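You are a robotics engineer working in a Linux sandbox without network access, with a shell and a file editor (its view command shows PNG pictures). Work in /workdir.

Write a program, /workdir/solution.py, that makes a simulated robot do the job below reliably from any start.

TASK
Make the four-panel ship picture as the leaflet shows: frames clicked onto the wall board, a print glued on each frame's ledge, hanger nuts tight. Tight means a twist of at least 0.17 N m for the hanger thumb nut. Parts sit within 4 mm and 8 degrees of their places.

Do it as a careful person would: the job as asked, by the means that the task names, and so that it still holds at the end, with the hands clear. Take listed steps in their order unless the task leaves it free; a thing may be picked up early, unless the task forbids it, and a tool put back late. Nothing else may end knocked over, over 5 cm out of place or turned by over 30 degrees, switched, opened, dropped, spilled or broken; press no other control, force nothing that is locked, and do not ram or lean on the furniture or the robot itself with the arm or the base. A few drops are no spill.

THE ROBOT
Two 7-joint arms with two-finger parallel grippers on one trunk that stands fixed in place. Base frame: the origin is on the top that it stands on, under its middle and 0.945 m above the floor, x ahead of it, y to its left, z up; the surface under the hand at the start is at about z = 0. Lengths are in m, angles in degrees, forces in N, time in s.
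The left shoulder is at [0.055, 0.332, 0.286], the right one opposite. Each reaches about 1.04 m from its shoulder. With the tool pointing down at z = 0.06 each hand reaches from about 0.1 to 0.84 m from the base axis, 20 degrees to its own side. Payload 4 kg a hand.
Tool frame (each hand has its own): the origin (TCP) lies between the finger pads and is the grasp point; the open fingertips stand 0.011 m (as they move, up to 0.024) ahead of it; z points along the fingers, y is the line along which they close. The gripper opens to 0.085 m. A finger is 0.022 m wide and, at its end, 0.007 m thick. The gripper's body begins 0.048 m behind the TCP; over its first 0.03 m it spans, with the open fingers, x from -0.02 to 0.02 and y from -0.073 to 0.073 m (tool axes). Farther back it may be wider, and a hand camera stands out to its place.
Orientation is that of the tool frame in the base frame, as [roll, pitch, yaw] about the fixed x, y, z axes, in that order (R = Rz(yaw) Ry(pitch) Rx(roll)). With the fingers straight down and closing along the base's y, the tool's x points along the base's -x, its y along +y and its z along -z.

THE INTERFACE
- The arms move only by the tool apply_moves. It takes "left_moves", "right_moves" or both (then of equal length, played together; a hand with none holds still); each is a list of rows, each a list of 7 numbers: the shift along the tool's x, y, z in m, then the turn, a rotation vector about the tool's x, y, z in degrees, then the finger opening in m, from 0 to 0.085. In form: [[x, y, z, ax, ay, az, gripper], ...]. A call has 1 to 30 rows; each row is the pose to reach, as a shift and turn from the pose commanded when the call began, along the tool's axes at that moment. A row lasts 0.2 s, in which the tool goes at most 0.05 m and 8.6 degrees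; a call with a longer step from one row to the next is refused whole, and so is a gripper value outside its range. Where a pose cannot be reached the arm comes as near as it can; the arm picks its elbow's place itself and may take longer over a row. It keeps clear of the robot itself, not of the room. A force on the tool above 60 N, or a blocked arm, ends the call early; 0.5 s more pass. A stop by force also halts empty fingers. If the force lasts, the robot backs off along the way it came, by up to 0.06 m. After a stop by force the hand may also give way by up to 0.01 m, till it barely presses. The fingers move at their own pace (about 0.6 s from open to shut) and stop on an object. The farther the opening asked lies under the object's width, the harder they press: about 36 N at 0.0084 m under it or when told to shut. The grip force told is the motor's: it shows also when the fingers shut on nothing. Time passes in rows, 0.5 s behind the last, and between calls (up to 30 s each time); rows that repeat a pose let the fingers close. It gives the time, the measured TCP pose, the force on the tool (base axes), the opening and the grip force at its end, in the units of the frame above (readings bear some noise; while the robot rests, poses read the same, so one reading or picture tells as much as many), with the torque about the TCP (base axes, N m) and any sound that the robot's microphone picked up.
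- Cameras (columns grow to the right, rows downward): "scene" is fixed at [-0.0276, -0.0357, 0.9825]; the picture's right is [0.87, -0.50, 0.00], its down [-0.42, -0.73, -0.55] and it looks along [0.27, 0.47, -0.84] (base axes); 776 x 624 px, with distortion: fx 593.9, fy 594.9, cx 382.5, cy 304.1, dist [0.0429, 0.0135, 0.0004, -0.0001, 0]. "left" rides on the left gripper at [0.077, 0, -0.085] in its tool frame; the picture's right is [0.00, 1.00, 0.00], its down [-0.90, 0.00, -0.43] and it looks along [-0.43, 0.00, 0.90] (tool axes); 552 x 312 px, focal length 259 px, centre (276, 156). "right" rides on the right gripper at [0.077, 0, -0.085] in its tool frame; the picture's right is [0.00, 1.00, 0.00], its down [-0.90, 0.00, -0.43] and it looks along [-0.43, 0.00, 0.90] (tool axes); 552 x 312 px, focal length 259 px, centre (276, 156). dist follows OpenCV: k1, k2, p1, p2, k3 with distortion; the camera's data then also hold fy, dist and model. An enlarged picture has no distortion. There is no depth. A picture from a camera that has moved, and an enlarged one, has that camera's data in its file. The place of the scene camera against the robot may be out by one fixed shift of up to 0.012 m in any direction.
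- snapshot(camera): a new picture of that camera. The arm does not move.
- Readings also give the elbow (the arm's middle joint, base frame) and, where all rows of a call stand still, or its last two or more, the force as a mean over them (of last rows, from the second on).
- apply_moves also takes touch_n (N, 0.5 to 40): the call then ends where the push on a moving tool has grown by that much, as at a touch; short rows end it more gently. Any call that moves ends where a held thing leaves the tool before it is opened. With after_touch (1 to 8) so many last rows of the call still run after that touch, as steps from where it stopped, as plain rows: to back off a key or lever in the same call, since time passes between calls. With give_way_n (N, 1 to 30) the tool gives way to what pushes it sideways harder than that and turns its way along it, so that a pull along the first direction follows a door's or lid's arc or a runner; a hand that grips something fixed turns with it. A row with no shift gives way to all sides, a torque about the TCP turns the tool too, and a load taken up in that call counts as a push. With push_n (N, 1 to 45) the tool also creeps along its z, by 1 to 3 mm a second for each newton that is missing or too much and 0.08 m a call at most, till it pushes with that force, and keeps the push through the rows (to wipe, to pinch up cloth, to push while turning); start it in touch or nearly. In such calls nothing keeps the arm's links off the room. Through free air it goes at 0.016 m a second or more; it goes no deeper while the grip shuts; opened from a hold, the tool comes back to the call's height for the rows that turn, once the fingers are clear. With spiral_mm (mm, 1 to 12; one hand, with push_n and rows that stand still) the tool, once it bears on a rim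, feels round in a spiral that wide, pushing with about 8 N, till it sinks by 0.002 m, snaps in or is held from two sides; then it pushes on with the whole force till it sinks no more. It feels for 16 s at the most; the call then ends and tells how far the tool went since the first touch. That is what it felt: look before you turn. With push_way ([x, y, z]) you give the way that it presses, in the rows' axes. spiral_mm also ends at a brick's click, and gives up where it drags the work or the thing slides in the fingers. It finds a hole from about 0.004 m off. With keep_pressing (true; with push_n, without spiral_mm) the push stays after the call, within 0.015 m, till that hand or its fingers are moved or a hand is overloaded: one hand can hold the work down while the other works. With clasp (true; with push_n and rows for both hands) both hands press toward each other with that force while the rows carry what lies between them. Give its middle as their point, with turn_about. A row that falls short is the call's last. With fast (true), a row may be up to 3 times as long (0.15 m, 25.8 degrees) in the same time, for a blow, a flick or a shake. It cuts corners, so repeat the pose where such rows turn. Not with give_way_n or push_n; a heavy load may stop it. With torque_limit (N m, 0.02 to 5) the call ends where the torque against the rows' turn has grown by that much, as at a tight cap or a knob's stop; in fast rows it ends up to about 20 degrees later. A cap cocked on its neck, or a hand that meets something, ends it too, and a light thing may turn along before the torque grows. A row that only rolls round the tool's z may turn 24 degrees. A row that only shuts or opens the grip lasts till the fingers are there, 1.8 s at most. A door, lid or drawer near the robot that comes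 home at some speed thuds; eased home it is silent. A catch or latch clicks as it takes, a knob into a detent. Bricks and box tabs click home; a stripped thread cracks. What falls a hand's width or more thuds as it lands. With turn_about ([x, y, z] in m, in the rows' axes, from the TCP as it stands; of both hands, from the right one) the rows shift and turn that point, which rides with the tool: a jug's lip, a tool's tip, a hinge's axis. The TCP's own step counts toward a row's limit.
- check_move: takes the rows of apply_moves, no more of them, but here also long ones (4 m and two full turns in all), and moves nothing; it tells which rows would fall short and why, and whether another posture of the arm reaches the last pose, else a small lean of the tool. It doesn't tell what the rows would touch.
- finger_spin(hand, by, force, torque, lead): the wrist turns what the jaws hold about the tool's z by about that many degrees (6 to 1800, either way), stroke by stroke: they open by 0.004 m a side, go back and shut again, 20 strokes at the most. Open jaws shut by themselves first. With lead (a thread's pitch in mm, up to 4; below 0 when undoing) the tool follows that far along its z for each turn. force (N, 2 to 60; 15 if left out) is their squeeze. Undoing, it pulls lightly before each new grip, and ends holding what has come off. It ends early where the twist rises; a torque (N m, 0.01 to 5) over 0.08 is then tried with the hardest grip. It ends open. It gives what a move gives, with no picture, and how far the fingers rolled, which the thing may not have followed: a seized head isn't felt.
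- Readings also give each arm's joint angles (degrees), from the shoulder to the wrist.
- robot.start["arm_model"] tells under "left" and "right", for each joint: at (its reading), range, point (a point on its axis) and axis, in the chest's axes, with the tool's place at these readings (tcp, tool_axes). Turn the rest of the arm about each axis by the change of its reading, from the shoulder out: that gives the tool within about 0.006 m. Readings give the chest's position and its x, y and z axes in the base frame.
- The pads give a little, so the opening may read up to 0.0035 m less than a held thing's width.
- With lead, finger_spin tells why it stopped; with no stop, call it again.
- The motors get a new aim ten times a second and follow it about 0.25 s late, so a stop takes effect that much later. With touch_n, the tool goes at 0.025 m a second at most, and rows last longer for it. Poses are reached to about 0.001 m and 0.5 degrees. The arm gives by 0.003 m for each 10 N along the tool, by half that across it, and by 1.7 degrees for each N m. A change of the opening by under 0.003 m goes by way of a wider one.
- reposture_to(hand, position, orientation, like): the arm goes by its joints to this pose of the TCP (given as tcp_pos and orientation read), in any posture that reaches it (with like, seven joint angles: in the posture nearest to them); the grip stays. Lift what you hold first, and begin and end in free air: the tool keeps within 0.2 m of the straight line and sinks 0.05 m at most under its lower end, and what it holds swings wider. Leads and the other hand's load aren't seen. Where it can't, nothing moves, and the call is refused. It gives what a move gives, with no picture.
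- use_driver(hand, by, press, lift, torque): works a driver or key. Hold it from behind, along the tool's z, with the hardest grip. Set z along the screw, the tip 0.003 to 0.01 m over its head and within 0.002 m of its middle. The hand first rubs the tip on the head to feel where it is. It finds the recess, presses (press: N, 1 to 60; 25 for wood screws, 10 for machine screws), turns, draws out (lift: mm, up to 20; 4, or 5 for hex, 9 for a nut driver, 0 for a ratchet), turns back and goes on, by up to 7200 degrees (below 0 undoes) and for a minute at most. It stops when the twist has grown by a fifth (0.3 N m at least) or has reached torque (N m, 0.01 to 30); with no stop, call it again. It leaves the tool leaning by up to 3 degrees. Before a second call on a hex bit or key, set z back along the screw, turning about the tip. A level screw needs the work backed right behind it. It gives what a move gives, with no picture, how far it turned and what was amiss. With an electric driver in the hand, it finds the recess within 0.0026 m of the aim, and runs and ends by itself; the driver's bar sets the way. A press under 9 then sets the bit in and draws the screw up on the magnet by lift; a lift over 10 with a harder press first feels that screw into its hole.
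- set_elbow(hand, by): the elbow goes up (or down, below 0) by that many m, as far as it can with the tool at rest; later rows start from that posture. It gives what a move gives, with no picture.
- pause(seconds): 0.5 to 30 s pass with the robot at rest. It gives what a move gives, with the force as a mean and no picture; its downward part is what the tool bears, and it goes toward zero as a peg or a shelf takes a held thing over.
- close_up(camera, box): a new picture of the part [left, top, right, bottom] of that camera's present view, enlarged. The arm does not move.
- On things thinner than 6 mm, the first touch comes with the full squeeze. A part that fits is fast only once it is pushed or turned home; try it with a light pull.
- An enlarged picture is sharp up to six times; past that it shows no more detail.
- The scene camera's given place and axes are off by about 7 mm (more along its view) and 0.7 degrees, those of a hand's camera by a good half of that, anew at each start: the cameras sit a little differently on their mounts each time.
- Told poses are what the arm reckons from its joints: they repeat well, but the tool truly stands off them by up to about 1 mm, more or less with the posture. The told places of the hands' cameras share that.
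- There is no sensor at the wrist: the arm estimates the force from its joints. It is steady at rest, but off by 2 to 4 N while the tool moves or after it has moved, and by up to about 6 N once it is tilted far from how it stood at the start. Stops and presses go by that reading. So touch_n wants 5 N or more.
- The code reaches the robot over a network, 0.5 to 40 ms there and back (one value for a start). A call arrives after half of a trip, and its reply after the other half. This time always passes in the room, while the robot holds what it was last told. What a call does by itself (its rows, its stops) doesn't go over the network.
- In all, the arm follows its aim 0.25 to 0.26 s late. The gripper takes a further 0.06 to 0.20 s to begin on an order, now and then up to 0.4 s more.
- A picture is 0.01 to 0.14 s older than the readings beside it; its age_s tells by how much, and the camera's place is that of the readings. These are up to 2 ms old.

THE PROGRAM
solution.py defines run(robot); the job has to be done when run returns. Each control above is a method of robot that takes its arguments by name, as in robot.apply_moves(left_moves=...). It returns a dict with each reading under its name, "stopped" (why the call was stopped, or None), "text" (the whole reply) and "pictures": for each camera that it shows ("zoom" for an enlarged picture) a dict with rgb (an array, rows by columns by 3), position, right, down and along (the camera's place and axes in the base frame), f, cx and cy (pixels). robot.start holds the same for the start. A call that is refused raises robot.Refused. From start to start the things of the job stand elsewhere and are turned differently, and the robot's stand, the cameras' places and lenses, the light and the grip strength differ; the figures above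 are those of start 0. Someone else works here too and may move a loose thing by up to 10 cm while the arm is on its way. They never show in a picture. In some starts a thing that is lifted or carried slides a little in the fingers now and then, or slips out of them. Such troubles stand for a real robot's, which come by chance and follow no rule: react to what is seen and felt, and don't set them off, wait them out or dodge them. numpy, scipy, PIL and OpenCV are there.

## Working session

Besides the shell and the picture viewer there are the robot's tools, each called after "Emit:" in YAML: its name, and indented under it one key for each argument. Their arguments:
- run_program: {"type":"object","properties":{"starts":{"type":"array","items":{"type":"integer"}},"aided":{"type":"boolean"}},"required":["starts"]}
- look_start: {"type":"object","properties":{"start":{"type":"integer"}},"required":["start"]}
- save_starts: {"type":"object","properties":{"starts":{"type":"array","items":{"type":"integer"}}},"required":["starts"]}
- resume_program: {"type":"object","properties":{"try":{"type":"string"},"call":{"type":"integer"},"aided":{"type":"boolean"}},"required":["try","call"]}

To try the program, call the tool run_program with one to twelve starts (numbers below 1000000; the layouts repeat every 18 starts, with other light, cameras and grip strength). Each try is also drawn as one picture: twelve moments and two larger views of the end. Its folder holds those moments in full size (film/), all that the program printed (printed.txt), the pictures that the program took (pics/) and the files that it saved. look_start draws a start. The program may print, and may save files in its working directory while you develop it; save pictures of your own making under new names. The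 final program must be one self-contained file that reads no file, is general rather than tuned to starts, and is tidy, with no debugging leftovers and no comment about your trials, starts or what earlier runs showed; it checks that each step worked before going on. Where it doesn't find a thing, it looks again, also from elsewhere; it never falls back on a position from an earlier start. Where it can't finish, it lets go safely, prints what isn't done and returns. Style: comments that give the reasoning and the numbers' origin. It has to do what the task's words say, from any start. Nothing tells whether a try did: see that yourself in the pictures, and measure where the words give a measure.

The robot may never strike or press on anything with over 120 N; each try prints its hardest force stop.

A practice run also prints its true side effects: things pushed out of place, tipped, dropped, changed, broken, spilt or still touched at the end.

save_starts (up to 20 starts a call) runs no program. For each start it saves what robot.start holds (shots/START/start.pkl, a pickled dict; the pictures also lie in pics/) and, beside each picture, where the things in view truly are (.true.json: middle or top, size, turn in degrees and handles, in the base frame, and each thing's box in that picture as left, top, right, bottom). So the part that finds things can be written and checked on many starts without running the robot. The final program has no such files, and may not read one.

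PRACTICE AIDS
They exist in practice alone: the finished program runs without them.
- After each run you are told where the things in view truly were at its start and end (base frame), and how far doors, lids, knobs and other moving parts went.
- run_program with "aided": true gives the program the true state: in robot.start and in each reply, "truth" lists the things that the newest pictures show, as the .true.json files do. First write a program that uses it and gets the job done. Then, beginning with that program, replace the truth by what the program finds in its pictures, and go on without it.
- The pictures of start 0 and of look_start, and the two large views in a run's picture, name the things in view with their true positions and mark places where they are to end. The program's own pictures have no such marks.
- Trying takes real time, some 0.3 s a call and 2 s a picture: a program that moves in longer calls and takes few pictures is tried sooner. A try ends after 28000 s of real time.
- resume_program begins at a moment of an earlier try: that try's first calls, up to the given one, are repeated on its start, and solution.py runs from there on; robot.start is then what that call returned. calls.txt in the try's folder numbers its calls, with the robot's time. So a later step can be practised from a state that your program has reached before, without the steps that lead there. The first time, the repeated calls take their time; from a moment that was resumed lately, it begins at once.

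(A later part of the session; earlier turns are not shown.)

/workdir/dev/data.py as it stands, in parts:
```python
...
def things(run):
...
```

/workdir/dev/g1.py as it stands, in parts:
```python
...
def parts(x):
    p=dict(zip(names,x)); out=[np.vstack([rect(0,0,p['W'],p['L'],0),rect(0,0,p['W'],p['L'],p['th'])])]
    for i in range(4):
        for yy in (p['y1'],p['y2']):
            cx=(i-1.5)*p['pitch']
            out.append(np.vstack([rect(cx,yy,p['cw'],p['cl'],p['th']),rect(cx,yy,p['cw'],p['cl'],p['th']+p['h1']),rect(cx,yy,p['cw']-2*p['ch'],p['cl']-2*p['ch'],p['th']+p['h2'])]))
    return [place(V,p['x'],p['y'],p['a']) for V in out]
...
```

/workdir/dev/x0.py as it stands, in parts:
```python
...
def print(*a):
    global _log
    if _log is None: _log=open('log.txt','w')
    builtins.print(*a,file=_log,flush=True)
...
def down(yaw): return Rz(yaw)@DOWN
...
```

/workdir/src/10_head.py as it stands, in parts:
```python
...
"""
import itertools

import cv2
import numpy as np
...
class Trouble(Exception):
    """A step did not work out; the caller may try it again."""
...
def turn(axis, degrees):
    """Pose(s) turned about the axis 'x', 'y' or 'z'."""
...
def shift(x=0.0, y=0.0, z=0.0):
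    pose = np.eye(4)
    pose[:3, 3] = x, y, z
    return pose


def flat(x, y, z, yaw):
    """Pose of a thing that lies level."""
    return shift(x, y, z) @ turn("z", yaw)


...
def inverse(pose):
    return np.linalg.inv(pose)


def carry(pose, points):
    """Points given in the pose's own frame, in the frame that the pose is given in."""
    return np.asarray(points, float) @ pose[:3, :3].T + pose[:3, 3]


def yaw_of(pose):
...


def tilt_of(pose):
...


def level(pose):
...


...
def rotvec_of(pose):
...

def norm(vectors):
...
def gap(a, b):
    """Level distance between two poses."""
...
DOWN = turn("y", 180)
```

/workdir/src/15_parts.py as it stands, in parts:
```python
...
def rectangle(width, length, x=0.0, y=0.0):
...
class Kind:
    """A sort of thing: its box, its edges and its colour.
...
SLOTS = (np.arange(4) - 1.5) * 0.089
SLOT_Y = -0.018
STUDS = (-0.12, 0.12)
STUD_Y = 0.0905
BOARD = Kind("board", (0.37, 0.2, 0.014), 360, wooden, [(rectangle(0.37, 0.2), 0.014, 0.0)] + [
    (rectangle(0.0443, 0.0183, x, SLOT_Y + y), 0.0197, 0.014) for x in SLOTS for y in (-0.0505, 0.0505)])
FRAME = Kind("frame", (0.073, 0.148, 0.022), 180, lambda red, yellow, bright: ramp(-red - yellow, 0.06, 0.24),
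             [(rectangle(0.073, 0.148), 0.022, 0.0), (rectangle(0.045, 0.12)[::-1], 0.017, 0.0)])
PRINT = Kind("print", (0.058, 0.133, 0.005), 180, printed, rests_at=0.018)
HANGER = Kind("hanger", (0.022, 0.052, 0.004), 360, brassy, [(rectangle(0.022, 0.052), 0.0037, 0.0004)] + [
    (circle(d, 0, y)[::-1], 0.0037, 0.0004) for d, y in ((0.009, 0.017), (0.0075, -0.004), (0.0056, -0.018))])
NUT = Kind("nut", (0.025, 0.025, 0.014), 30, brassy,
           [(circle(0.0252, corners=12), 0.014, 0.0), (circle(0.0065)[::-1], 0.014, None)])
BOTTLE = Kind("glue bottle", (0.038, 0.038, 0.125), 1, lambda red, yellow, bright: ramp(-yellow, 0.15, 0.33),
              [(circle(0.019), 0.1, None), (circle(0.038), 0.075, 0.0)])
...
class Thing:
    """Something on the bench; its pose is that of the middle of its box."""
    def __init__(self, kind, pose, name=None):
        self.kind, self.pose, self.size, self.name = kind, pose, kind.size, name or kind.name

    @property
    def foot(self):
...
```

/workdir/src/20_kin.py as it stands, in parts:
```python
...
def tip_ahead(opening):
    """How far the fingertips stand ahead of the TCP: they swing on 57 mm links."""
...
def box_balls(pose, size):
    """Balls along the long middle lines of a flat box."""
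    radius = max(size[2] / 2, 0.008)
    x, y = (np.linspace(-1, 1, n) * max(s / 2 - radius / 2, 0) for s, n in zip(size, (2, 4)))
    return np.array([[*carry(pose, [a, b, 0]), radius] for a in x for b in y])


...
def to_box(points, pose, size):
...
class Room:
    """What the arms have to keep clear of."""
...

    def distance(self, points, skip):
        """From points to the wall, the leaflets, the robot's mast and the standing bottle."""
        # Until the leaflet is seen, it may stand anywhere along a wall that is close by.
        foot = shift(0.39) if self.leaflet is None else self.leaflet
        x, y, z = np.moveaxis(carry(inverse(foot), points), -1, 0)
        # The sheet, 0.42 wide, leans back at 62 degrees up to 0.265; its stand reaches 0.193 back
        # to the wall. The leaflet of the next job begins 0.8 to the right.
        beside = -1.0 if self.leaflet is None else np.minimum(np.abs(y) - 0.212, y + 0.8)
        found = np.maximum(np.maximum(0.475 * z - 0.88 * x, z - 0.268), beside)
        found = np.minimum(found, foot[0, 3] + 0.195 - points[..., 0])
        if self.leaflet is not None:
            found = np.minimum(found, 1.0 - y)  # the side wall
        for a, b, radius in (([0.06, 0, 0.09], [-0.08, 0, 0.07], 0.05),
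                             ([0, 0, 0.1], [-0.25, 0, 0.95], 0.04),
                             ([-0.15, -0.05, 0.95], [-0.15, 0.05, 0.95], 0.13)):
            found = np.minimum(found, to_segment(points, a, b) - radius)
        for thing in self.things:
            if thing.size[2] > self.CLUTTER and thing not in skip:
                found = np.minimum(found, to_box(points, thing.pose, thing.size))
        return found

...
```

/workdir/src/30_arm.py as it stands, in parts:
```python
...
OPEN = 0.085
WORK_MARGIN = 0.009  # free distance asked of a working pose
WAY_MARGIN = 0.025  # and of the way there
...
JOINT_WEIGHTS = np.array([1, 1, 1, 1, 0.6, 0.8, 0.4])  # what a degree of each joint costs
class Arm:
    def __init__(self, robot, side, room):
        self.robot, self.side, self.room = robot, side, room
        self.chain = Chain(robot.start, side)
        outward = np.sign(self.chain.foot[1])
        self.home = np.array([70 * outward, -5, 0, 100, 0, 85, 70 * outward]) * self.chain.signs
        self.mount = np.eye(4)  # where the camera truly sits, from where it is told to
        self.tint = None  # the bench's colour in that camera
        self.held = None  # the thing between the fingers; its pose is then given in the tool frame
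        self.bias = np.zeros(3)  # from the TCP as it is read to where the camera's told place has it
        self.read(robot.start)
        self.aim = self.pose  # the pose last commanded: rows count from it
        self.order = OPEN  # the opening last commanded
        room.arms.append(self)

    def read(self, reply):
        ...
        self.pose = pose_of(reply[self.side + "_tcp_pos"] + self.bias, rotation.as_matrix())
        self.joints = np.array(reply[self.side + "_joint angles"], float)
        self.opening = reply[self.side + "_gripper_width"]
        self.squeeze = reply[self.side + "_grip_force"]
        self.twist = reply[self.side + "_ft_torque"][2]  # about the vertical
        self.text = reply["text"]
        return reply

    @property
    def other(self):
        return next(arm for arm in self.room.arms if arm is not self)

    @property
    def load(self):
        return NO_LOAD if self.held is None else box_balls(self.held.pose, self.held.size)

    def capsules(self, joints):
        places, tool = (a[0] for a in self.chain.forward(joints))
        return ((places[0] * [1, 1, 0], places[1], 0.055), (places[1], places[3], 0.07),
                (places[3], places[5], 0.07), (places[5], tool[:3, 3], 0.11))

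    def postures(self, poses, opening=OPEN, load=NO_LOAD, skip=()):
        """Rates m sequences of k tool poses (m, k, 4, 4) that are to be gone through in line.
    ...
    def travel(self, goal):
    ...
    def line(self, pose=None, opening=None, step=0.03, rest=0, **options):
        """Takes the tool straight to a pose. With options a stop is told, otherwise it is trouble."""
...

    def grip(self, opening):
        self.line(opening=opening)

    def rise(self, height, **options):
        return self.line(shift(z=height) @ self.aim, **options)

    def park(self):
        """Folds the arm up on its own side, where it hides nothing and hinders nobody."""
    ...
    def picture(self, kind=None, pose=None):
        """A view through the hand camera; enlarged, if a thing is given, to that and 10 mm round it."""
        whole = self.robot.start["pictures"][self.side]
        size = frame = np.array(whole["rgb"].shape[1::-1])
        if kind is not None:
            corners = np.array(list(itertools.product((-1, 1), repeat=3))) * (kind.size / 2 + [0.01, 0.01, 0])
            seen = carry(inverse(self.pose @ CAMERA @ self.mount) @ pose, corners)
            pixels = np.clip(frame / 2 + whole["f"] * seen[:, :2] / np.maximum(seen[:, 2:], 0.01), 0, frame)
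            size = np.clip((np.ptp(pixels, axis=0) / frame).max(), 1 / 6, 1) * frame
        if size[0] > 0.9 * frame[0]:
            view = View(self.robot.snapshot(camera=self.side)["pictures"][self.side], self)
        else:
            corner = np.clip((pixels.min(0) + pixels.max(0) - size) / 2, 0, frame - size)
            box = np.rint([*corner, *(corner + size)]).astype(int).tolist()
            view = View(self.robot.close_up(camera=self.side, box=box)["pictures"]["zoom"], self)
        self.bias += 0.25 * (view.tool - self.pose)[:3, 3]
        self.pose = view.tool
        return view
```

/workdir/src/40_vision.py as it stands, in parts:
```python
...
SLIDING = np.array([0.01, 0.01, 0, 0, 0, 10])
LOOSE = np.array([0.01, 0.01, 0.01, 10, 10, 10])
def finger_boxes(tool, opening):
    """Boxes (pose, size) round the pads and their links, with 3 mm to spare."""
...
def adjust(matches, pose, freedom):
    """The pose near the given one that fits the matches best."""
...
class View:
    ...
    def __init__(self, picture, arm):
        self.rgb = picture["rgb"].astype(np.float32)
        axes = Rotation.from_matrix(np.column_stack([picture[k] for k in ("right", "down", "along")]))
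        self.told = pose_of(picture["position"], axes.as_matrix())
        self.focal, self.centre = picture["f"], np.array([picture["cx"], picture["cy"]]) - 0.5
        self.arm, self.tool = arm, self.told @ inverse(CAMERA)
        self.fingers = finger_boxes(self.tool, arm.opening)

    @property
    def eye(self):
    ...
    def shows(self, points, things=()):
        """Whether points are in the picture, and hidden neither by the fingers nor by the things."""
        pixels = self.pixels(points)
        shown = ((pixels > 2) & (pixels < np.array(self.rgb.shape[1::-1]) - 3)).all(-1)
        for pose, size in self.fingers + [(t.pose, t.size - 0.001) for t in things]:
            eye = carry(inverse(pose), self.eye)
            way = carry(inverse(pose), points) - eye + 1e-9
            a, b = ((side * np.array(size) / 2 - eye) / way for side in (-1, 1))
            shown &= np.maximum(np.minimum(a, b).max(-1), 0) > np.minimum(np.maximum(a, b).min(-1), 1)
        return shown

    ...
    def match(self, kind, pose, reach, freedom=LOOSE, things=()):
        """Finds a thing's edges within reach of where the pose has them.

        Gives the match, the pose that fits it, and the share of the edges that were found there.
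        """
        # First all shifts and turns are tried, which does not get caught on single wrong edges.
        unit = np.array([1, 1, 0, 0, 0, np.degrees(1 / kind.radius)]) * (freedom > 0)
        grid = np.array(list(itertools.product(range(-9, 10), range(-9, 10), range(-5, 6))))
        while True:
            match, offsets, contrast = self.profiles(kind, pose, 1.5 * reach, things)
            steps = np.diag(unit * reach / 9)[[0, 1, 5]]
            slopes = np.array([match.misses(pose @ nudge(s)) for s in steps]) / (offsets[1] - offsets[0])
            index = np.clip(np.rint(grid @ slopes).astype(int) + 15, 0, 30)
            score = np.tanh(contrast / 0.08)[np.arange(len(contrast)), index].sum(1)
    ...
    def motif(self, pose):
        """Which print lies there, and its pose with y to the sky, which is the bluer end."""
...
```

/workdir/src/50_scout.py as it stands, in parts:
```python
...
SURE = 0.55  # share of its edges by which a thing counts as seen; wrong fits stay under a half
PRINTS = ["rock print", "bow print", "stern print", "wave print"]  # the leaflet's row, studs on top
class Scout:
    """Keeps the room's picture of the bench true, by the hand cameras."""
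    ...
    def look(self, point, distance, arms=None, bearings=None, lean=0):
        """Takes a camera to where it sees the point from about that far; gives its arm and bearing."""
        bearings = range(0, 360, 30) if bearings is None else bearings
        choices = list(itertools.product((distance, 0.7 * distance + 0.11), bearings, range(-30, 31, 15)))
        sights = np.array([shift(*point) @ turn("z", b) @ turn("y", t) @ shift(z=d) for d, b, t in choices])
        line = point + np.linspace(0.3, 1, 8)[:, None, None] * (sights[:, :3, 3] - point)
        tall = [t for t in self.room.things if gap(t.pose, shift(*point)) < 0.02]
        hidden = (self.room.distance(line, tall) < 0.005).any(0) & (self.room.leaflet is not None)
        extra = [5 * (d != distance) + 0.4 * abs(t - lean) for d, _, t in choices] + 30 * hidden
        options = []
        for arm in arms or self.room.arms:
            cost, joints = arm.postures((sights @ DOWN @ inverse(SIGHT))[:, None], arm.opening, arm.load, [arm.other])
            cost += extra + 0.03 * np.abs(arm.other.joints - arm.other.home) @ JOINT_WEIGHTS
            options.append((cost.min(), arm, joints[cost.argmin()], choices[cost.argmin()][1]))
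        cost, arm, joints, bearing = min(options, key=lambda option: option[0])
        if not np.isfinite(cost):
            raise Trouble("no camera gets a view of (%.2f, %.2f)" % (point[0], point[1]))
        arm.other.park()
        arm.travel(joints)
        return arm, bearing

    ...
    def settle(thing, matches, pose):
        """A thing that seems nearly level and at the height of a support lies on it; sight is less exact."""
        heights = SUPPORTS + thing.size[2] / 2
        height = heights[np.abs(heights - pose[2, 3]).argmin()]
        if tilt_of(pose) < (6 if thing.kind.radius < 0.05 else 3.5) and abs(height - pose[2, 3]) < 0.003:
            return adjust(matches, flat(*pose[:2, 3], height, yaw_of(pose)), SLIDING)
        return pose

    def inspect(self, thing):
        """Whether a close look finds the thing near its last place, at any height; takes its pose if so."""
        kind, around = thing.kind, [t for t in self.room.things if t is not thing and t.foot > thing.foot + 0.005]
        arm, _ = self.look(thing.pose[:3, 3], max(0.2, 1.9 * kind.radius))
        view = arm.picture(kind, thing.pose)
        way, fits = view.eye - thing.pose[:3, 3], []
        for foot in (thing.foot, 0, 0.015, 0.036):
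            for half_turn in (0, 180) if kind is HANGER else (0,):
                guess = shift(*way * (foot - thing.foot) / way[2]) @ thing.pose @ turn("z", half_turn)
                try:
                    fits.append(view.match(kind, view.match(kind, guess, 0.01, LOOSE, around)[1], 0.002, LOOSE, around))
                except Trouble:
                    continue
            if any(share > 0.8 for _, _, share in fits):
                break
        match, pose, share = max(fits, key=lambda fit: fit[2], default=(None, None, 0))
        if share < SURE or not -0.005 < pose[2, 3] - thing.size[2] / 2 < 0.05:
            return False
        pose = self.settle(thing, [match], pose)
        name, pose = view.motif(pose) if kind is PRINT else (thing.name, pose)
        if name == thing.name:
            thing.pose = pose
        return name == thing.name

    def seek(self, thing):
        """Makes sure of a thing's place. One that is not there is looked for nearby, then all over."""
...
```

```bash
cd /workdir; python3 - <<'E'
def sub(f,a,b,n=1):
    s=open(f).read(); assert a in s,(f,a); open(f,'w').write(s.replace(a,b,n))
sub('src/10_head.py',"import itertools\n","import itertools\nfrom collections import namedtuple\n")
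sub('src/15_parts.py',"""        self.kind, self.pose, self.size, self.name = kind, pose, kind.size, name or kind.name
""","""        self.kind, self.pose, self.size, self.name = kind, pose, kind.size, name or kind.name
        self.doubtful = kind is HANGER  # needs a close look; from afar a hanger's ends look alike
""")
sub('src/20_kin.py','''    """Balls along the long middle lines of a flat box."""
    radius = max(size[2] / 2, 0.008)
    x, y = (np.linspace(-1, 1, n) * max(s / 2 - radius / 2, 0) for s, n in zip(size, (2, 4)))
    return np.array([[*carry(pose, [a, b, 0]), radius] for a in x for b in y])
''','''    """Balls that roughly fill a box."""
    radius = max(min(size) / 2, 0.008)
    rows = [np.linspace(-1, 1, int(s / 0.04) + 2) * (s - radius) / 2 if s > 2.1 * radius else [0] for s in size]
    return np.array([[*carry(pose, point), radius] for point in itertools.product(*rows)])
''')
sub('src/40_vision.py',"""        self.fingers = finger_boxes(self.tool, arm.opening)
""","""        self.fingers = finger_boxes(self.tool, arm.opening)
        self.load = [] if arm.held is None else [(self.tool @ arm.held.pose, arm.held.size + 0.006)]
""")
sub('src/40_vision.py',"hidden neither by the fingers nor by the things","hidden neither by the hand nor by the things")
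sub('src/40_vision.py',"in self.fingers + [(t.pose","in self.fingers + self.load + [(t.pose")
sub('src/40_vision.py',"""        # First all shifts and turns are tried""","""        freedom = freedom * [1, 1, 1, 1, 1, kind is not BOTTLE]  # its turn does not show
        # First all shifts and turns are tried""")
sub('src/50_scout.py',"""        pose = self.settle(thing, [match], pose)
        name, pose = view.motif(pose) if kind is PRINT else (thing.name, pose)
        if name == thing.name:
            thing.pose = pose
        return name == thing.name
""","""        thing.pose, thing.doubtful = self.settle(thing, [match], pose), False
        if kind is PRINT:
            thing.name, thing.pose = view.motif(thing.pose)
        return True
""")
sub('src/50_scout.py',"""        kind, around = thing.kind, [t for t in self.room.things if t is not thing and t.foot > thing.foot + 0.005]
""","""        kind, around = thing.kind, self.room.over(thing)
""")
sub('src/50_scout.py',"""        if tilt_of(pose) < (6 if thing.kind.radius < 0.05 else 3.5) and""","""        if tilt_of(pose) < (3.5 if thing.kind.radius > 0.05 else 6 if len(matches) > 1 else 9) and""")
sub('src/20_kin.py','''    def distance(self, points, skip):''','''    def over(self, thing):
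        """The things that reach higher than this one, and so may hide a part of it."""
        return [t for t in self.things if t is not thing and t.top > thing.top]

    def under(self, thing, pose):
        """The thing, and all that lies lower than it does at that pose: no finger gets down there."""
        return [t for t in self.things if t is thing or t.top < pose[2, 3] - thing.size[2] / 2 + 0.002]

    def distance(self, points, skip):''')
s=open('src/15_parts.py').read()
s+='''
    @property
    def top(self):
        return self.pose[2, 3] + self.size[2] / 2
'''
open('src/15_parts.py','w').write(s)
sub('src/30_arm.py',"""        self.bias = np.zeros(3)""","""        self.hold = None  # the Grip that it is held in
        self.bias = np.zeros(3)""")
sub('src/30_arm.py','''    def grip(self, opening):''','''    def through(self, poses, **options):
        """Plays up to 30 poses, a row each."""
        moves = inverse(self.aim) @ poses
        return self.rows([[*move[:3, 3].tolist(), *rotvec_of(move).tolist(), self.order] for move in moves], **options)

    def creep(self, pose, force=6):
        """Goes slowly toward a pose; gives by how much it fell short, because it touched something."""
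        stopped = self.line(pose, step=0.004, touch_n=force)
        if stopped and "as was asked" not in stopped:
            raise Trouble("the %s arm was stopped: %s" % (self.side, stopped))
        return norm((self.pose - pose)[:3, 3]) if stopped else 0.0

    def true_up(self, pose):
        """Friction leaves the tool up to 1 mm and half a degree off its aim; aims past the pose by that."""
        for _ in range(2):
            miss = inverse(self.pose) @ pose
            if gap(self.pose, pose) > 0.0005 or norm(rotvec_of(miss)) > 0.4:
                self.line(self.aim @ miss)

    def grip(self, opening):''')
sub('src/30_arm.py','''    def rise(self, height, **options):
        return self.line(shift(z=height) @ self.aim, **options)
''','''    def holds(self, grip):
        """Whether the fingers have stopped on something as wide as the grip expects. The pads give 3.5 mm."""
        return max(grip.shut + 0.001, grip.width - 0.004) < self.opening < grip.width + 0.003

    def rise(self, height):
        self.line(shift(z=height) @ self.aim)

    def back_off(self):
        self.line(self.aim @ BACK)
''')
sub('src/30_arm.py',"WORK_MARGIN = ","BACK = shift(z=-0.08)  # the tool comes to a thing, and leaves it, along its own axis\nLIFT = shift(z=0.06)  # what it holds goes straight up and down\nWORK_MARGIN = ")
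E
cat > src/60_move.py <<'E'


# ---------------------------------------------------------------- taking things and putting them down

# width is the thing's, wide the opening before, shut the one asked for: the pads press with 4 N for each
# mm of the difference. poses are the tool's choices in the thing's frame. Only a final grip can mount it.
Grip = namedtuple("Grip", "width wide shut poses costs final")
Plan = namedtuple("Plan", "cost arm grip pose joints", defaults=(np.inf, None, None, None, None))
TILT_COST = 0.02  # for each degree squared; a plain move across the bench costs about 10
REGRIP_COST = 25


def pinch(kind, widths, tips, bearings, spots, most_tilt, final=True):
    """Grips from above, with the fingertips that high over the thing's underside.

    Close to the arm's foot and far from it the hand has to tilt about the line that it closes along.
    Then the lower corners of its 22 mm wide fingertips take that height, and move toward the spot.
    """
    poses, costs = [], []
    for bearing, spot, tilt in itertools.product(bearings, spots, range(-most_tilt, most_tilt + 1, 12)):
        lean = np.sin(np.radians(tilt))
        poses.append(shift(0, spot, tips - kind.size[2] / 2) @ turn("z", bearing)
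                     @ shift(-0.016 * lean, 0, 0.011 * abs(lean)) @ turn("y", tilt) @ shift(z=tip_ahead(widths[0])) @ DOWN)
        costs.append(TILT_COST * tilt ** 2 + 200 * abs(spot) * final)
    return Grip(*widths, np.array(poses), np.array(costs), final)


ACROSS, ALONG = (90, 270), (0, 180)
SIDE = shift(z=-0.0025) @ turn("y", 60) @ DOWN  # the bottle's body, with the wrist well over the bench
GRIPS = {
    # Frames take the hardest grip, which clicks them home; a far one is first drawn near by an end wall.
    FRAME: [pinch(FRAME, (0.073, 0.081, 0.0), 0.009, ACROSS, (0, 0.02, -0.02), 36),
            pinch(FRAME, (0.014, 0.04, 0.0), 0.004, ALONG, (0.067, -0.067), 24, False)],
    # Prints and hangers are thin, so the fingertips go nearly to their undersides.
    PRINT: [pinch(PRINT, (0.058, 0.07, 0.054), 0.0008, ACROSS, (0, 0.025, -0.025), 12)],
    HANGER: [pinch(HANGER, (0.022, 0.036, 0.016), 0.0004, ACROSS, (0, 0.01, -0.01), 48),
             pinch(HANGER, (0.052, 0.066, 0.046), 0.0004, ALONG, (0,), 48, False)],
    NUT: [pinch(NUT, (0.0243, 0.038, 0.018), 0.003, range(15, 360, 30), (0,), 48)],
    BOTTLE: [Grip(0.038, 0.07, 0.0325, turn("z", range(0, 360, 15)) @ SIDE, np.zeros(24), True)],
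}


class Mover:
    """Takes things up, carries them and puts them down, with whichever arm does it best."""

    def __init__(self, robot):
        self.room = Room()
        self.arms = [Arm(robot, side, self.room) for side in ("left", "right")]
        self.scout = Scout(self.room)
        self.fitted = {}  # the parts that are on the board, and their poses in its frame

    def choose(self, kind, name=None):
        """The loose thing of that kind and name that lies nearest to the job's middle."""
        def loose(name=None):
            return [t for t in self.room.things if t.kind is kind and t not in self.fitted and name in (None, t.name)]

        for thing in loose():
            if thing.doubtful or not loose(name):
                self.scout.seek(thing)
        if not loose(name):
            self.scout.seek(Thing(kind, None))
        if not loose(name):
            raise Trouble("the %s is not to be found" % name)
        return min(loose(name), key=lambda t: gap(t.pose, shift(0.25, self.scout.middle)))

    def landings(self, arm, thing, grip, pose, targets):
        """Costs, and joints over each target, for a thing that is held with the tool at that pose in its frame."""
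        tools = np.asarray(targets) @ pose
        skip = self.room.under(thing, targets[0]) + list(self.fitted) + [arm.other]
        return arm.postures(np.stack([LIFT @ tools, tools, tools @ BACK], 1), grip.wide, skip=skip)

    def plan(self, thing, pose, targets, final=True, arms=None):
        """The cheapest way to take the thing from that pose to one of the targets."""
        options, best = [], Plan()
        for arm, grip in itertools.product(arms or self.arms, GRIPS[thing.kind]):
            if grip.final or not final:
                tools = pose @ grip.poses
                costs, joints = arm.postures(np.stack([tools @ BACK, tools, LIFT @ tools], 1), grip.wide,
                                             skip=self.room.under(thing, pose) + [arm.other])
                costs += grip.costs + arm.other.cost_of_parking
                options += [Plan(cost, arm, grip, *rest) for cost, *rest in zip(costs, grip.poses, joints)]
        for option in sorted(options, key=lambda option: option.cost):
            if option.cost >= best.cost:
                break
            cost = option.cost + self.landings(option.arm, thing, option.grip, option.pose, targets)[0].min()
            best = option._replace(cost=cost) if cost < best.cost else best
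        return best

    def spots(self, thing, *near):
        """Free places on the bench, each as poses of the thing all round; those by the given poses first.

        They lie among the job's things, since nothing is known of the bench beyond them.
        """
        others = [t for t in self.room.things if t is not thing]
        hull = cv2.convexHull(np.float32([p[:2, 3] for p in [t.pose for t in others] + list(near)]))
        points = np.array([[x, self.scout.middle + y, 0.005] for x in np.arange(0, 0.6, 0.015)
                           for y in np.arange(-0.6, 0.6, 0.015)])
        free = np.min([to_box(points, t.pose, t.size) for t in others] + [self.room.distance(points, [thing])], 0)
        good = (free > thing.kind.radius + 0.025) & [cv2.pointPolygonTest(hull, tuple(p[:2]), True) > 0 for p in points]
        # A hand points straight down from 0.24 to 0.73 from its arm's foot.
        reach = np.array([norm((points - arm.chain.foot)[:, :2]) for arm in self.arms])
        good &= (reach > 0.27).all(0) & (reach < 0.68).any(0)
        chosen = []
        for point in sorted(points[good], key=lambda p: sum(norm(p[:2] - pose[:2, 3]) for pose in near)):
            if len(chosen) < 8 and all(norm(point - other) > 0.08 for other in chosen):
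                chosen.append(point)
        return [shift(x, y, thing.size[2] / 2) @ turn("z", range(0, max(thing.kind.period, 30), 30)) for x, y, _ in chosen]

    def pick(self, thing, plan):
        """Takes the thing up as planned, after two looks on the way down."""
        arm, grip, matches = plan.arm, plan.grip, []
        if arm is None:
            raise Trouble("the %s is out of reach" % thing.name)
        thing.doubtful = True
        arm.other.park()
        arm.grip(grip.wide)
        arm.travel(plan.joints)
        for back, reach in ((BACK, 0.006),) if thing.kind is BOTTLE else ((BACK, 0.006), (shift(z=-0.03), 0.002)):
            arm.line(thing.pose @ plan.pose @ back)
            view = arm.picture(thing.kind, thing.pose)
            match, pose, share = view.match(thing.kind, thing.pose, reach, LOOSE, self.room.over(thing))
            if share < SURE:
                raise Trouble("the %s is not where it was" % thing.name)
            matches.append(match)
            thing.pose = Scout.settle(thing, matches, adjust(matches, pose, LOOSE))
            if thing.kind is PRINT and back is BACK:
                name, pose = view.motif(thing.pose)
                if name != thing.name or not np.allclose(pose, thing.pose):
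                    raise Trouble("the %s looks different from near" % thing.name)
        if arm.creep(thing.pose @ plan.pose) > 0.002:
            raise Trouble("the fingers met something by the %s" % thing.name)
        arm.grip(grip.shut)
        if not arm.holds(grip):
            raise Trouble("the %s is not between the fingers" % thing.name)
        self.room.things.remove(thing)
        arm.held, arm.hold, thing.pose = thing, grip, inverse(arm.pose) @ thing.pose
        thing.pose[1, 3] = inverse(plan.pose)[1, 3]  # the fingers centre it
        arm.line(LIFT @ arm.aim)
        return arm

    def carry_to(self, arm, targets):
        """Takes the held thing over the handiest of the targets; gives the number of that one."""
        costs, joints = self.landings(arm, arm.held, arm.hold, inverse(arm.held.pose), targets)
        if not np.isfinite(costs.min()):
            raise Trouble("the %s cannot be brought to its place in this grip" % arm.held.name)
        arm.travel(joints[costs.argmin()])
        return costs.argmin()

    def release(self, arm):
        thing, arm.held = arm.held, None
        thing.pose = arm.pose @ thing.pose
        self.room.things.append(thing)
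        arm.grip(arm.hold.wide)

    def set_down(self, arm, targets):
        target = targets[self.carry_to(arm, targets)]
        tool = target @ inverse(arm.held.pose)
        arm.creep(shift(z=-0.01) @ tool)
        thing = arm.held
        self.release(arm)
        thing.pose, thing.doubtful = target, False
        arm.back_off()

    def fetch(self, thing, targets):
        """Gets the thing into a hand that can bring it to a target, by way of a free spot if that is handier."""
        plan = self.plan(thing, thing.pose, targets)
        for spot in self.spots(thing, thing.pose, targets[0]) if plan.cost > 2 * REGRIP_COST else ():
            onward = np.array([self.plan(thing, pose, targets).cost for pose in spot])
            spot = spot[onward < min(onward.min() + 10, REGRIP_COST * 2)]
            first = self.plan(thing, thing.pose, spot, False) if len(spot) else Plan()
            if first.cost + onward.min() < plan.cost:
                self.set_down(self.pick(thing, first), spot)
                plan = self.plan(thing, thing.pose, targets)
                break
        return self.pick(thing, plan)
E
cat > src/70_job.py <<'E'


# ---------------------------------------------------------------- the job

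TRIES = 5  # for each step
# Where a part does not go home, it is offered again this far off: its chamfers catch within 1.5 mm.
NUDGES = 0.0012 * np.array([[0, 0], [0, 0], [1, 0], [-1, 0], [0, 1], [0, -1]])
# The bottle is taken by its side, and glue comes out with the nozzle down; a second hand takes it by the foot.
FOOT_GRIP = Grip(0.038, 0.06, 0.0325, shift(z=-0.0505) @ turn("z", (90, -90)), np.zeros(2), True)
SIDE_GRIP = GRIPS[BOTTLE][0]._replace(poses=SIDE[None])
NOZZLE = 0.113  # ahead of the TCP in the foot grip
DABS = [(x, y * np.sign(x)) for x in (-0.0265, 0.0265) for y in (-0.045, 0, 0.045)]  # on a frame's long ledges
TIGHT = 0.3  # N m; 0.17 is asked for, the reading is good to 0.1, and the pads slip at 0.44


def on_board(x, y, height):
    """Pose in the board's frame; height counts from the bench."""
    return shift(x, y, height - BOARD.size[2] / 2)


class Job(Mover):
    def __init__(self, robot):
        super().__init__(robot)
        self.scene = robot.start["pictures"]["scene"]
        self.board = self.gluer = self.bottle_home = None
        self.glued = set()
        self.parts = {}  # (kind, x on the board): the part fitted there

    def steps(self):
        """(what, how, ...) in the leaflet's order."""
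        steps = [("look the bench over", self.survey)]
        steps += [("click on frame %d" % (i + 1), self.click_frame, x) for i, x in enumerate(SLOTS)]
        steps += [("glue the ledges", self.glue), ("put the glue back", self.put_bottle_back)]
        for name, x in zip(PRINTS, SLOTS):
            steps += [("lay the " + name, self.lay_print, name, x), ("press the " + name, self.press_print, x)]
        steps += [("put on hanger %d" % (i + 1), self.put_hanger, x) for i, x in enumerate(STUDS)]
        for i, x in enumerate(STUDS):
            steps += [("put on nut %d" % (i + 1), self.put_nut, x), ("tighten nut %d" % (i + 1), self.tighten, x)]
        return steps

    def attempt(self, what, how, *args):
        for tried in range(TRIES):
            try:
                if tried:
                    self.recover()
                how(*args)
                return True
            except Trouble as trouble:
                print("%s: %s" % (what, trouble))
        return False

    def recover(self):
        """Empties both hands and takes them up from the work."""
        for arm in self.arms:
            arm.line(rest=3)
            if arm.held is not None and not arm.holds(arm.hold):
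                thing, arm.held = arm.held, None
                thing.pose, thing.doubtful = arm.pose @ thing.pose, True
                thing.pose = flat(*thing.pose[:2, 3], thing.size[2] / 2, yaw_of(thing.pose))
                self.room.things.append(thing)
            if arm.held is None and arm.squeeze > 3:
                arm.grip(min(arm.opening + 0.01, OPEN))
            if arm.pose[2, 3] < 0.09:
                arm.line((arm.aim @ BACK) if arm.held is None else (LIFT @ arm.aim))
        for arm in self.arms:
            if arm.held is not None and arm.held.kind is BOTTLE:
                self.put_bottle_back()
            elif arm.held is not None:
                self.set_down(arm, np.concatenate(self.spots(arm.held, arm.pose)[:3]))

    def survey(self):
        self.scout.survey(self.scene)
        self.board = self.choose(BOARD)

    # ------------------------------------------------------------ putting parts on the board

    def see_board(self, arm):
        """Whether the board shows where it is thought to be; measures it there, with the frames on it."""
        frames = [(rectangle(*FRAME.size[:2], x, SLOT_Y), 0.036, 0.014) for kind, x in self.parts if kind is FRAME]
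        kind = Kind(BOARD.name, BOARD.size, loops=BOARD.loops + frames)
        _, pose, share = arm.picture().match(kind, self.board.pose, 0.005, SLIDING, self.room.over(self.board))
        if share > SURE:
            self.board.pose = pose
            for part, place in self.fitted.items():
                part.pose = pose @ place
        return share > SURE

    def see_load(self, arm):
        """Measures how the held part sits. Its height and tilt are only believed if it has clearly slid."""
        part = arm.held
        view = arm.picture(part.kind, arm.pose @ part.pose)
        view.load, guess = [], view.tool @ part.pose
        fits = [view.match(part.kind, guess, reach) for reach in (0.003, 0.012)]
        match, pose, share = fits[0] if fits[0][2] > fits[1][2] - 0.1 else fits[1]
        if share < SURE:
            raise Trouble("the %s does not show in the fingers" % part.name)
        change = inverse(guess) @ pose
        if abs(change[2, 3]) < 0.0015 and tilt_of(change) < (2 if part.kind.radius > 0.05 else 5):
            pose = adjust([match], guess, SLIDING)
        part.pose = inverse(view.tool) @ pose

    def offer(self, part, places, clear, force):
        """Brings a part to one of its places on the board, from clear above it, and pushes it down there."""
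        arm = self.fetch(part, self.board.pose @ places)
        place = places[self.carry_to(arm, self.board.pose @ places)]
        if not self.see_board(arm):
            self.scout.seek(self.board)
            place = places[self.carry_to(arm, self.board.pose @ places)]
        for nudge_by in NUDGES:
            self.see_board(arm)
            self.see_load(arm)
            tool = shift(*nudge_by) @ self.board.pose @ place @ inverse(part.pose)
            arm.creep(shift(z=clear) @ tool)
            arm.true_up(shift(z=clear) @ tool)
            arm.creep(shift(z=-clear - 0.006) @ arm.aim, force)
            if abs(arm.pose[2, 3] - tool[2, 3]) < 0.0028:  # a part that is caught stands 5 mm high or more
                return arm, place
            arm.line(LIFT @ tool)
        raise Trouble("the %s does not go home" % part.name)

    def leave(self, arm, place):
        """Lets go of a part that is on the board."""
        part = arm.held
        self.fitted[part] = self.parts_place = place
        self.parts[part.kind, place[0, 3]] = part
        self.release(arm)
        part.pose = self.board.pose @ place
        arm.back_off()

    def click_frame(self, x):
        if (FRAME, x) in self.parts:
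            return
        # The clips give way at about 10 N.
        arm, place = self.offer(self.choose(FRAME), on_board(x, SLOT_Y, 0.025) @ turn("z", (0, 180)), 0.012, 18)
        if "snap" not in arm.text:
            arm.line(rest=5, push_n=25, push_way=(-arm.pose[2, :3]).tolist())
        self.leave(arm, place)

    def lay_print(self, name, x):
        """The fingers come down on the frame's rim with the print just inside it; it drops the last 4 mm."""
        if (PRINT, x) in self.parts:
            return
        arm, _ = self.offer(self.choose(PRINT, name), on_board(x, SLOT_Y, 0.0377)[None], 0.008, 6)
        self.leave(arm, on_board(x, SLOT_Y, 0.0338))

    def feel(self, part, opening, force):
        """Sets the fingertips on a part's top and gives the arm, and how much higher that is than it should be."""
        grip = pinch(part.kind, (opening,) * 3, part.size[2], range(0, 360, 30), (0,), 48)
        tools, plans = part.pose @ grip.poses, []
        for arm in self.arms:
            costs, joints = arm.postures(np.stack([LIFT @ tools, tools], 1), opening,
                                         skip=[self.board, *self.fitted, arm.other])
            costs += grip.costs + arm.other.cost_of_parking
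            plans.append(Plan(costs.min(), arm, grip, tools[costs.argmin()], joints[costs.argmin()]))
        cost, arm, _, tool, joints = min(plans, key=lambda plan: plan.cost)
        if not np.isfinite(cost):
            raise Trouble("the %s is out of reach" % part.name)
        arm.other.park()
        arm.travel(joints)
        arm.line(shift(z=0.012) @ tool, opening)
        arm.creep(shift(z=-0.006) @ tool, force)
        return arm, arm.pose[2, 3] - tool[2, 3]

    def press_print(self, x):
        part = self.parts[PRINT, x]
        arm, high = self.feel(part, 0.036, 6)
        arm.line(rest=10, push_n=10, push_way=(-arm.pose[2, :3]).tolist())
        arm.line(LIFT @ arm.aim)
        if high > 0.002:
            raise Trouble("the %s lies %.1f mm high" % (part.name, 1000 * high))

    def put_hanger(self, x):
        """Its middle hole, 4 mm off its middle, goes over the stud, the small one over the pin."""
        if (HANGER, x) in self.parts:
            return
        self.leave(*self.offer(self.choose(HANGER), on_board(x, STUD_Y + 0.004, 0.016)[None], 0.022, 6))

    def put_nut(self, x):
        """It slides over the stud's tip till it meets the thread, 6 mm above the hanger."""
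        if (NUT, x) in self.parts:
            return
        self.leave(*self.offer(self.choose(NUT), on_board(x, STUD_Y, 0.031) @ turn("z", range(0, 360, 30)), 0.012, 6))

    def tighten(self, x):
        """Runs the nut down in strokes as long as wrist and room allow, then tightens it with the hardest grip."""
        nut, grip = self.parts[NUT, x], GRIPS[NUT][0]
        self.fitted[nut] = self.fitted[nut] @ shift(z=0.025 - nut.pose[2, 3])
        nut.pose = self.board.pose @ self.fitted[nut]
        plans = []
        for arm, stroke in itertools.product(self.arms, (150, 120, 90, 60, 30)):
            tools = nut.pose @ turn("z", np.arange(0, -stroke - 1, -15)) @ grip.poses[:, None]
            costs, joints = arm.postures(np.concatenate([LIFT @ tools[:, :1], tools], 1), grip.wide,
                                         skip=[self.board, *self.fitted, arm.other])
            costs += grip.costs + arm.other.cost_of_parking + 2000 / stroke
            plans.append((Plan(costs.min(), arm, grip, grip.poses[costs.argmin()], joints[costs.argmin()]), stroke))
        (cost, arm, _, pose, joints), stroke = min(plans, key=lambda plan: plan[0].cost)
        if not np.isfinite(cost):
            raise Trouble("no hand can turn the nut")
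        arm.other.park()
        arm.grip(grip.wide)
        arm.travel(joints)
        self.see_board(arm)
        if arm.creep(nut.pose @ pose) > 0.002:
            raise Trouble("the fingers met something by the nut")

        def sweep(angles, **options):
            """Clockwise about the stud, and down with its 1 mm pitch."""
            return arm.through([nut.pose @ flat(0, 0, -angle / 360000, -angle) @ pose for angle in angles], **options)

        angles = np.linspace(0, stroke, stroke // 8 + 2)
        for _ in range(8 * 360 // stroke):  # it takes six turns
            arm.grip(grip.shut)
            if not arm.holds(grip):
                raise Trouble("the nut is not between the fingers")
            stopped = sweep(angles[1:], torque_limit=0.15)
            reached = -yaw_of(inverse(nut.pose) @ arm.aim @ inverse(pose))
            arm.grip(grip.wide)
            if sweep(np.r_[angles[angles < reached - 1][::-1], 0]):
                raise Trouble("the fingers met something by the nut")
            if stopped:
                slack = arm.twist
                arm.grip(0.0)
                for angle in range(3, 31, 3):
                    sweep([angle])
                    if arm.twist - slack > TIGHT:
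                        break
                tight = arm.twist - slack > TIGHT
                arm.grip(grip.wide)
                if tight:
                    break
                arm.line(nut.pose @ pose)
        else:
            raise Trouble("the nut does not get tight")
        arm.line(LIFT @ arm.aim)
        arm, high = self.feel(nut, 0.01, 6)
        arm.line(LIFT @ arm.aim)
        if high > 0.002:
            raise Trouble("the nut is stuck %.1f mm over the hanger" % (1000 * high))

    # ------------------------------------------------------------ gluing

    def hand_over(self, giver, grip):
        """The other hand takes the bottle in that grip, in free air between the arms; the nozzle points sideways."""
        bottle, taker, far = giver.held, giver.other, shift(z=-0.13)
        outward = np.sign(self.gluer.other.chain.foot[1])
        meetings = np.array([shift(x, y, z) @ turn("z", outward * bearing) @ turn("y", dip) @ turn("z", roll)
                             for x, y, z, bearing, dip, roll in itertools.product(
                                 (0.3, 0.38), (-0.05, 0.05), (0.25, 0.35), (60, 90, 120), (90, 115), (140, 180, 220))])
        tools = meetings @ inverse(bottle.pose)
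        costs, giving = giver.postures(np.stack([tools, tools @ far], 1), grip.wide, skip=[taker])
        plans = []
        for pose in grip.poses:
            more, taking = taker.postures(np.stack([meetings @ pose @ far, meetings @ pose], 1), grip.wide, skip=[giver])
            best = (costs + more).argmin()
            plans.append((costs[best] + more[best], pose, giving[best], taking[best]))
        cost, pose, giving, taking = min(plans, key=lambda plan: plan[0])
        if not np.isfinite(cost):
            raise Trouble("the hands find no place to meet")
        giver.travel(giving)
        taker.grip(grip.wide)
        taker.travel(taking)
        taker.line(giver.pose @ bottle.pose @ pose @ shift(z=-0.05))
        if taker.creep(giver.pose @ bottle.pose @ pose, 8) < 0.003:
            taker.grip(grip.shut)
        if not taker.holds(grip):
            taker.grip(grip.wide)
            taker.line(taker.aim @ far)
            taker.park()
            raise Trouble("the %s hand did not get the bottle" % taker.side)
        taker.held, taker.hold, bottle.pose, giver.held = bottle, grip, inverse(pose), None
        giver.grip(giver.hold.wide)
        giver.line(giver.aim @ far)
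        giver.park()

    def nozzle_plan(self, arm, x):
        """How the arm best holds the nozzle to a frame's ledges: pose is that of the tool at the frame's middle.

        The fingers centre the bottle along the line that they close along, so that should cross the ledge.
        """
        choices = list(itertools.product(range(0, 360, 45), (0, 15, -15, 30, -30)))
        poses = np.array([turn("z", b) @ turn("y", tilt) @ shift(z=NOZZLE) @ DOWN for b, tilt in choices])
        points = [on_board(x, SLOT_Y, 0.09)] + [on_board(x + u, SLOT_Y + v, 0.031) for u, v in DABS]
        costs, joints = arm.postures(self.board.pose @ points @ poses[:, None], FOOT_GRIP.width, skip=[arm.other])
        costs += [10 * abs(np.cos(np.radians(b))) + 2 * TILT_COST * tilt ** 2 for b, tilt in choices]
        return Plan(costs.min(), arm, FOOT_GRIP, poses[costs.argmin()], joints[costs.argmin()])

    def glue(self):
        bottle = self.choose(BOTTLE)
        plans = [self.plan(bottle, bottle.pose, [bottle.pose], arms=[arm.other]) for arm in self.arms]
        costs = [plan.cost + sum(self.nozzle_plan(arm, x).cost for x in SLOTS) for arm, plan in zip(self.arms, plans)]
        if not np.isfinite(min(costs)):
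            raise Trouble("the glue cannot be brought to the frames")
        arm = self.gluer = self.arms[np.argmin(costs)]
        plan = plans[np.argmin(costs)]
        bottle.pose = bottle.pose @ plan.pose @ inverse(SIDE)  # it is round: count its turn from the grip
        try:
            self.pick(bottle, plan._replace(pose=SIDE))
        finally:
            if self.bottle_home is None and arm.other.held is bottle:
                self.bottle_home = level(inverse(LIFT) @ arm.other.aim @ bottle.pose)
        self.hand_over(arm.other, FOOT_GRIP)
        for x in SLOTS:
            if x not in self.glued:
                self.dab(arm, x)
                self.glued.add(x)

    def dab(self, arm, x):
        """The nozzle leaves a dab wherever it touches."""
        plan = self.nozzle_plan(arm, x)
        arm.travel(plan.joints)
        self.see_board(arm)
        for u, v in DABS:
            tool = self.board.pose @ on_board(x + u, SLOT_Y + v, 0.031) @ plan.pose
            arm.line(shift(z=0.012) @ tool)
            arm.creep(shift(z=-0.006) @ tool, 5)
            arm.line(shift(z=0.012) @ tool)
        arm.line(LIFT @ arm.aim)
        arm.picture(FRAME, self.parts[FRAME, x].pose)

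    def put_bottle_back(self):
        if self.gluer.held is not None:
            self.hand_over(self.gluer, SIDE_GRIP)
        if self.gluer.other.held is not None:
            self.set_down(self.gluer.other, [self.bottle_home])

    def finish(self):
        try:
            self.recover()
            for arm in self.arms:
                arm.park()
        except Trouble as trouble:
            print("clearing the hands: %s" % trouble)


def run(robot):
    job = Job(robot)
    steps = job.steps()
    while steps and job.attempt(*steps[0]):
        steps.pop(0)
    job.finish()
    print("Not done: " + "; ".join(step[0] for step in steps) if steps else "The ship picture is finished.")
E
python3 - <<'E'
def sub(f,a,b,n=1):
    s=open(f).read(); assert a in s,(f,a); open(f,'w').write(s.replace(a,b,n))
sub('/workdir/src/30_arm.py','''    def capsules(self''','''    @property
    def cost_of_parking(self):
        return 0.03 * np.abs(self.joints - self.home) @ JOINT_WEIGHTS

    def capsules(self''')
sub('/workdir/src/50_scout.py',"cost += extra + 0.03 * np.abs(arm.other.joints - arm.other.home) @ JOINT_WEIGHTS","cost += extra + arm.other.cost_of_parking")
sub('/workdir/src/70_job.py',"self.fitted[part] = self.parts_place = place","self.fitted[part] = place")
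E
cat dev/lay.py; ls shots; python3 -c "
import json;print(json.load(open('/workdir/shots/3/pics/000_scene.true.json')))" 2>&1 | cut -c1-600; ls shots/3 shots/3/pics
```

```text
import json,glob,numpy as np
def truth(s):
    out=[]
    for f in sorted(glob.glob(f'/workdir/shots/{s}/pics/*.true.json')):
        for t in json.load(open(f))['things']:
            if not any(o['name']==t['name'] and np.allclose(o['centre'],t['centre'],atol=.002) for o in out): out.append(t)
    return out
0
1
10
11
12
13
14
15
16
17
2
3
4
5
6
7
8
9
{'time_s': 0.0, 'things': [{'name': 'wall board', 'centre': [0.318, 0.5, 0.015], 'size': [0.37, 0.2, 0.03], 'yaw': -90.0, 'tilt': 0, 'foot_top_z': [0.0, 0.03], 'box': [312, 256, 509, 434]}, {'name': 'rock print', 'centre': [0.457, 0.175, 0.021], 'size': [0.058, 0.133, 0.005], 'yaw': -90.0, 'tilt': 0, 'foot_top_z': [0.018, 0.023], 'box': [421, 192, 488, 231]}, {'name': 'bow print', 'centre': [0.293, 0.175, 0.021], 'size': [0.058, 0.133, 0.005], 'yaw': -90.0, 'tilt': 0, 'foot_top_z': [0.018, 0.023], 'box': [494, 221, 512, 246]}, {'name': 'stern print', 'centre': [0.457, 0.085, 0.021], 'size': [0
shots/3:
pics
start.pkl

shots/3/pics:
000_left.json
000_left.png
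000_left.true.json
000_right.json
000_right.png
000_right.true.json
000_scene.json
000_scene.png
000_scene.true.json
```

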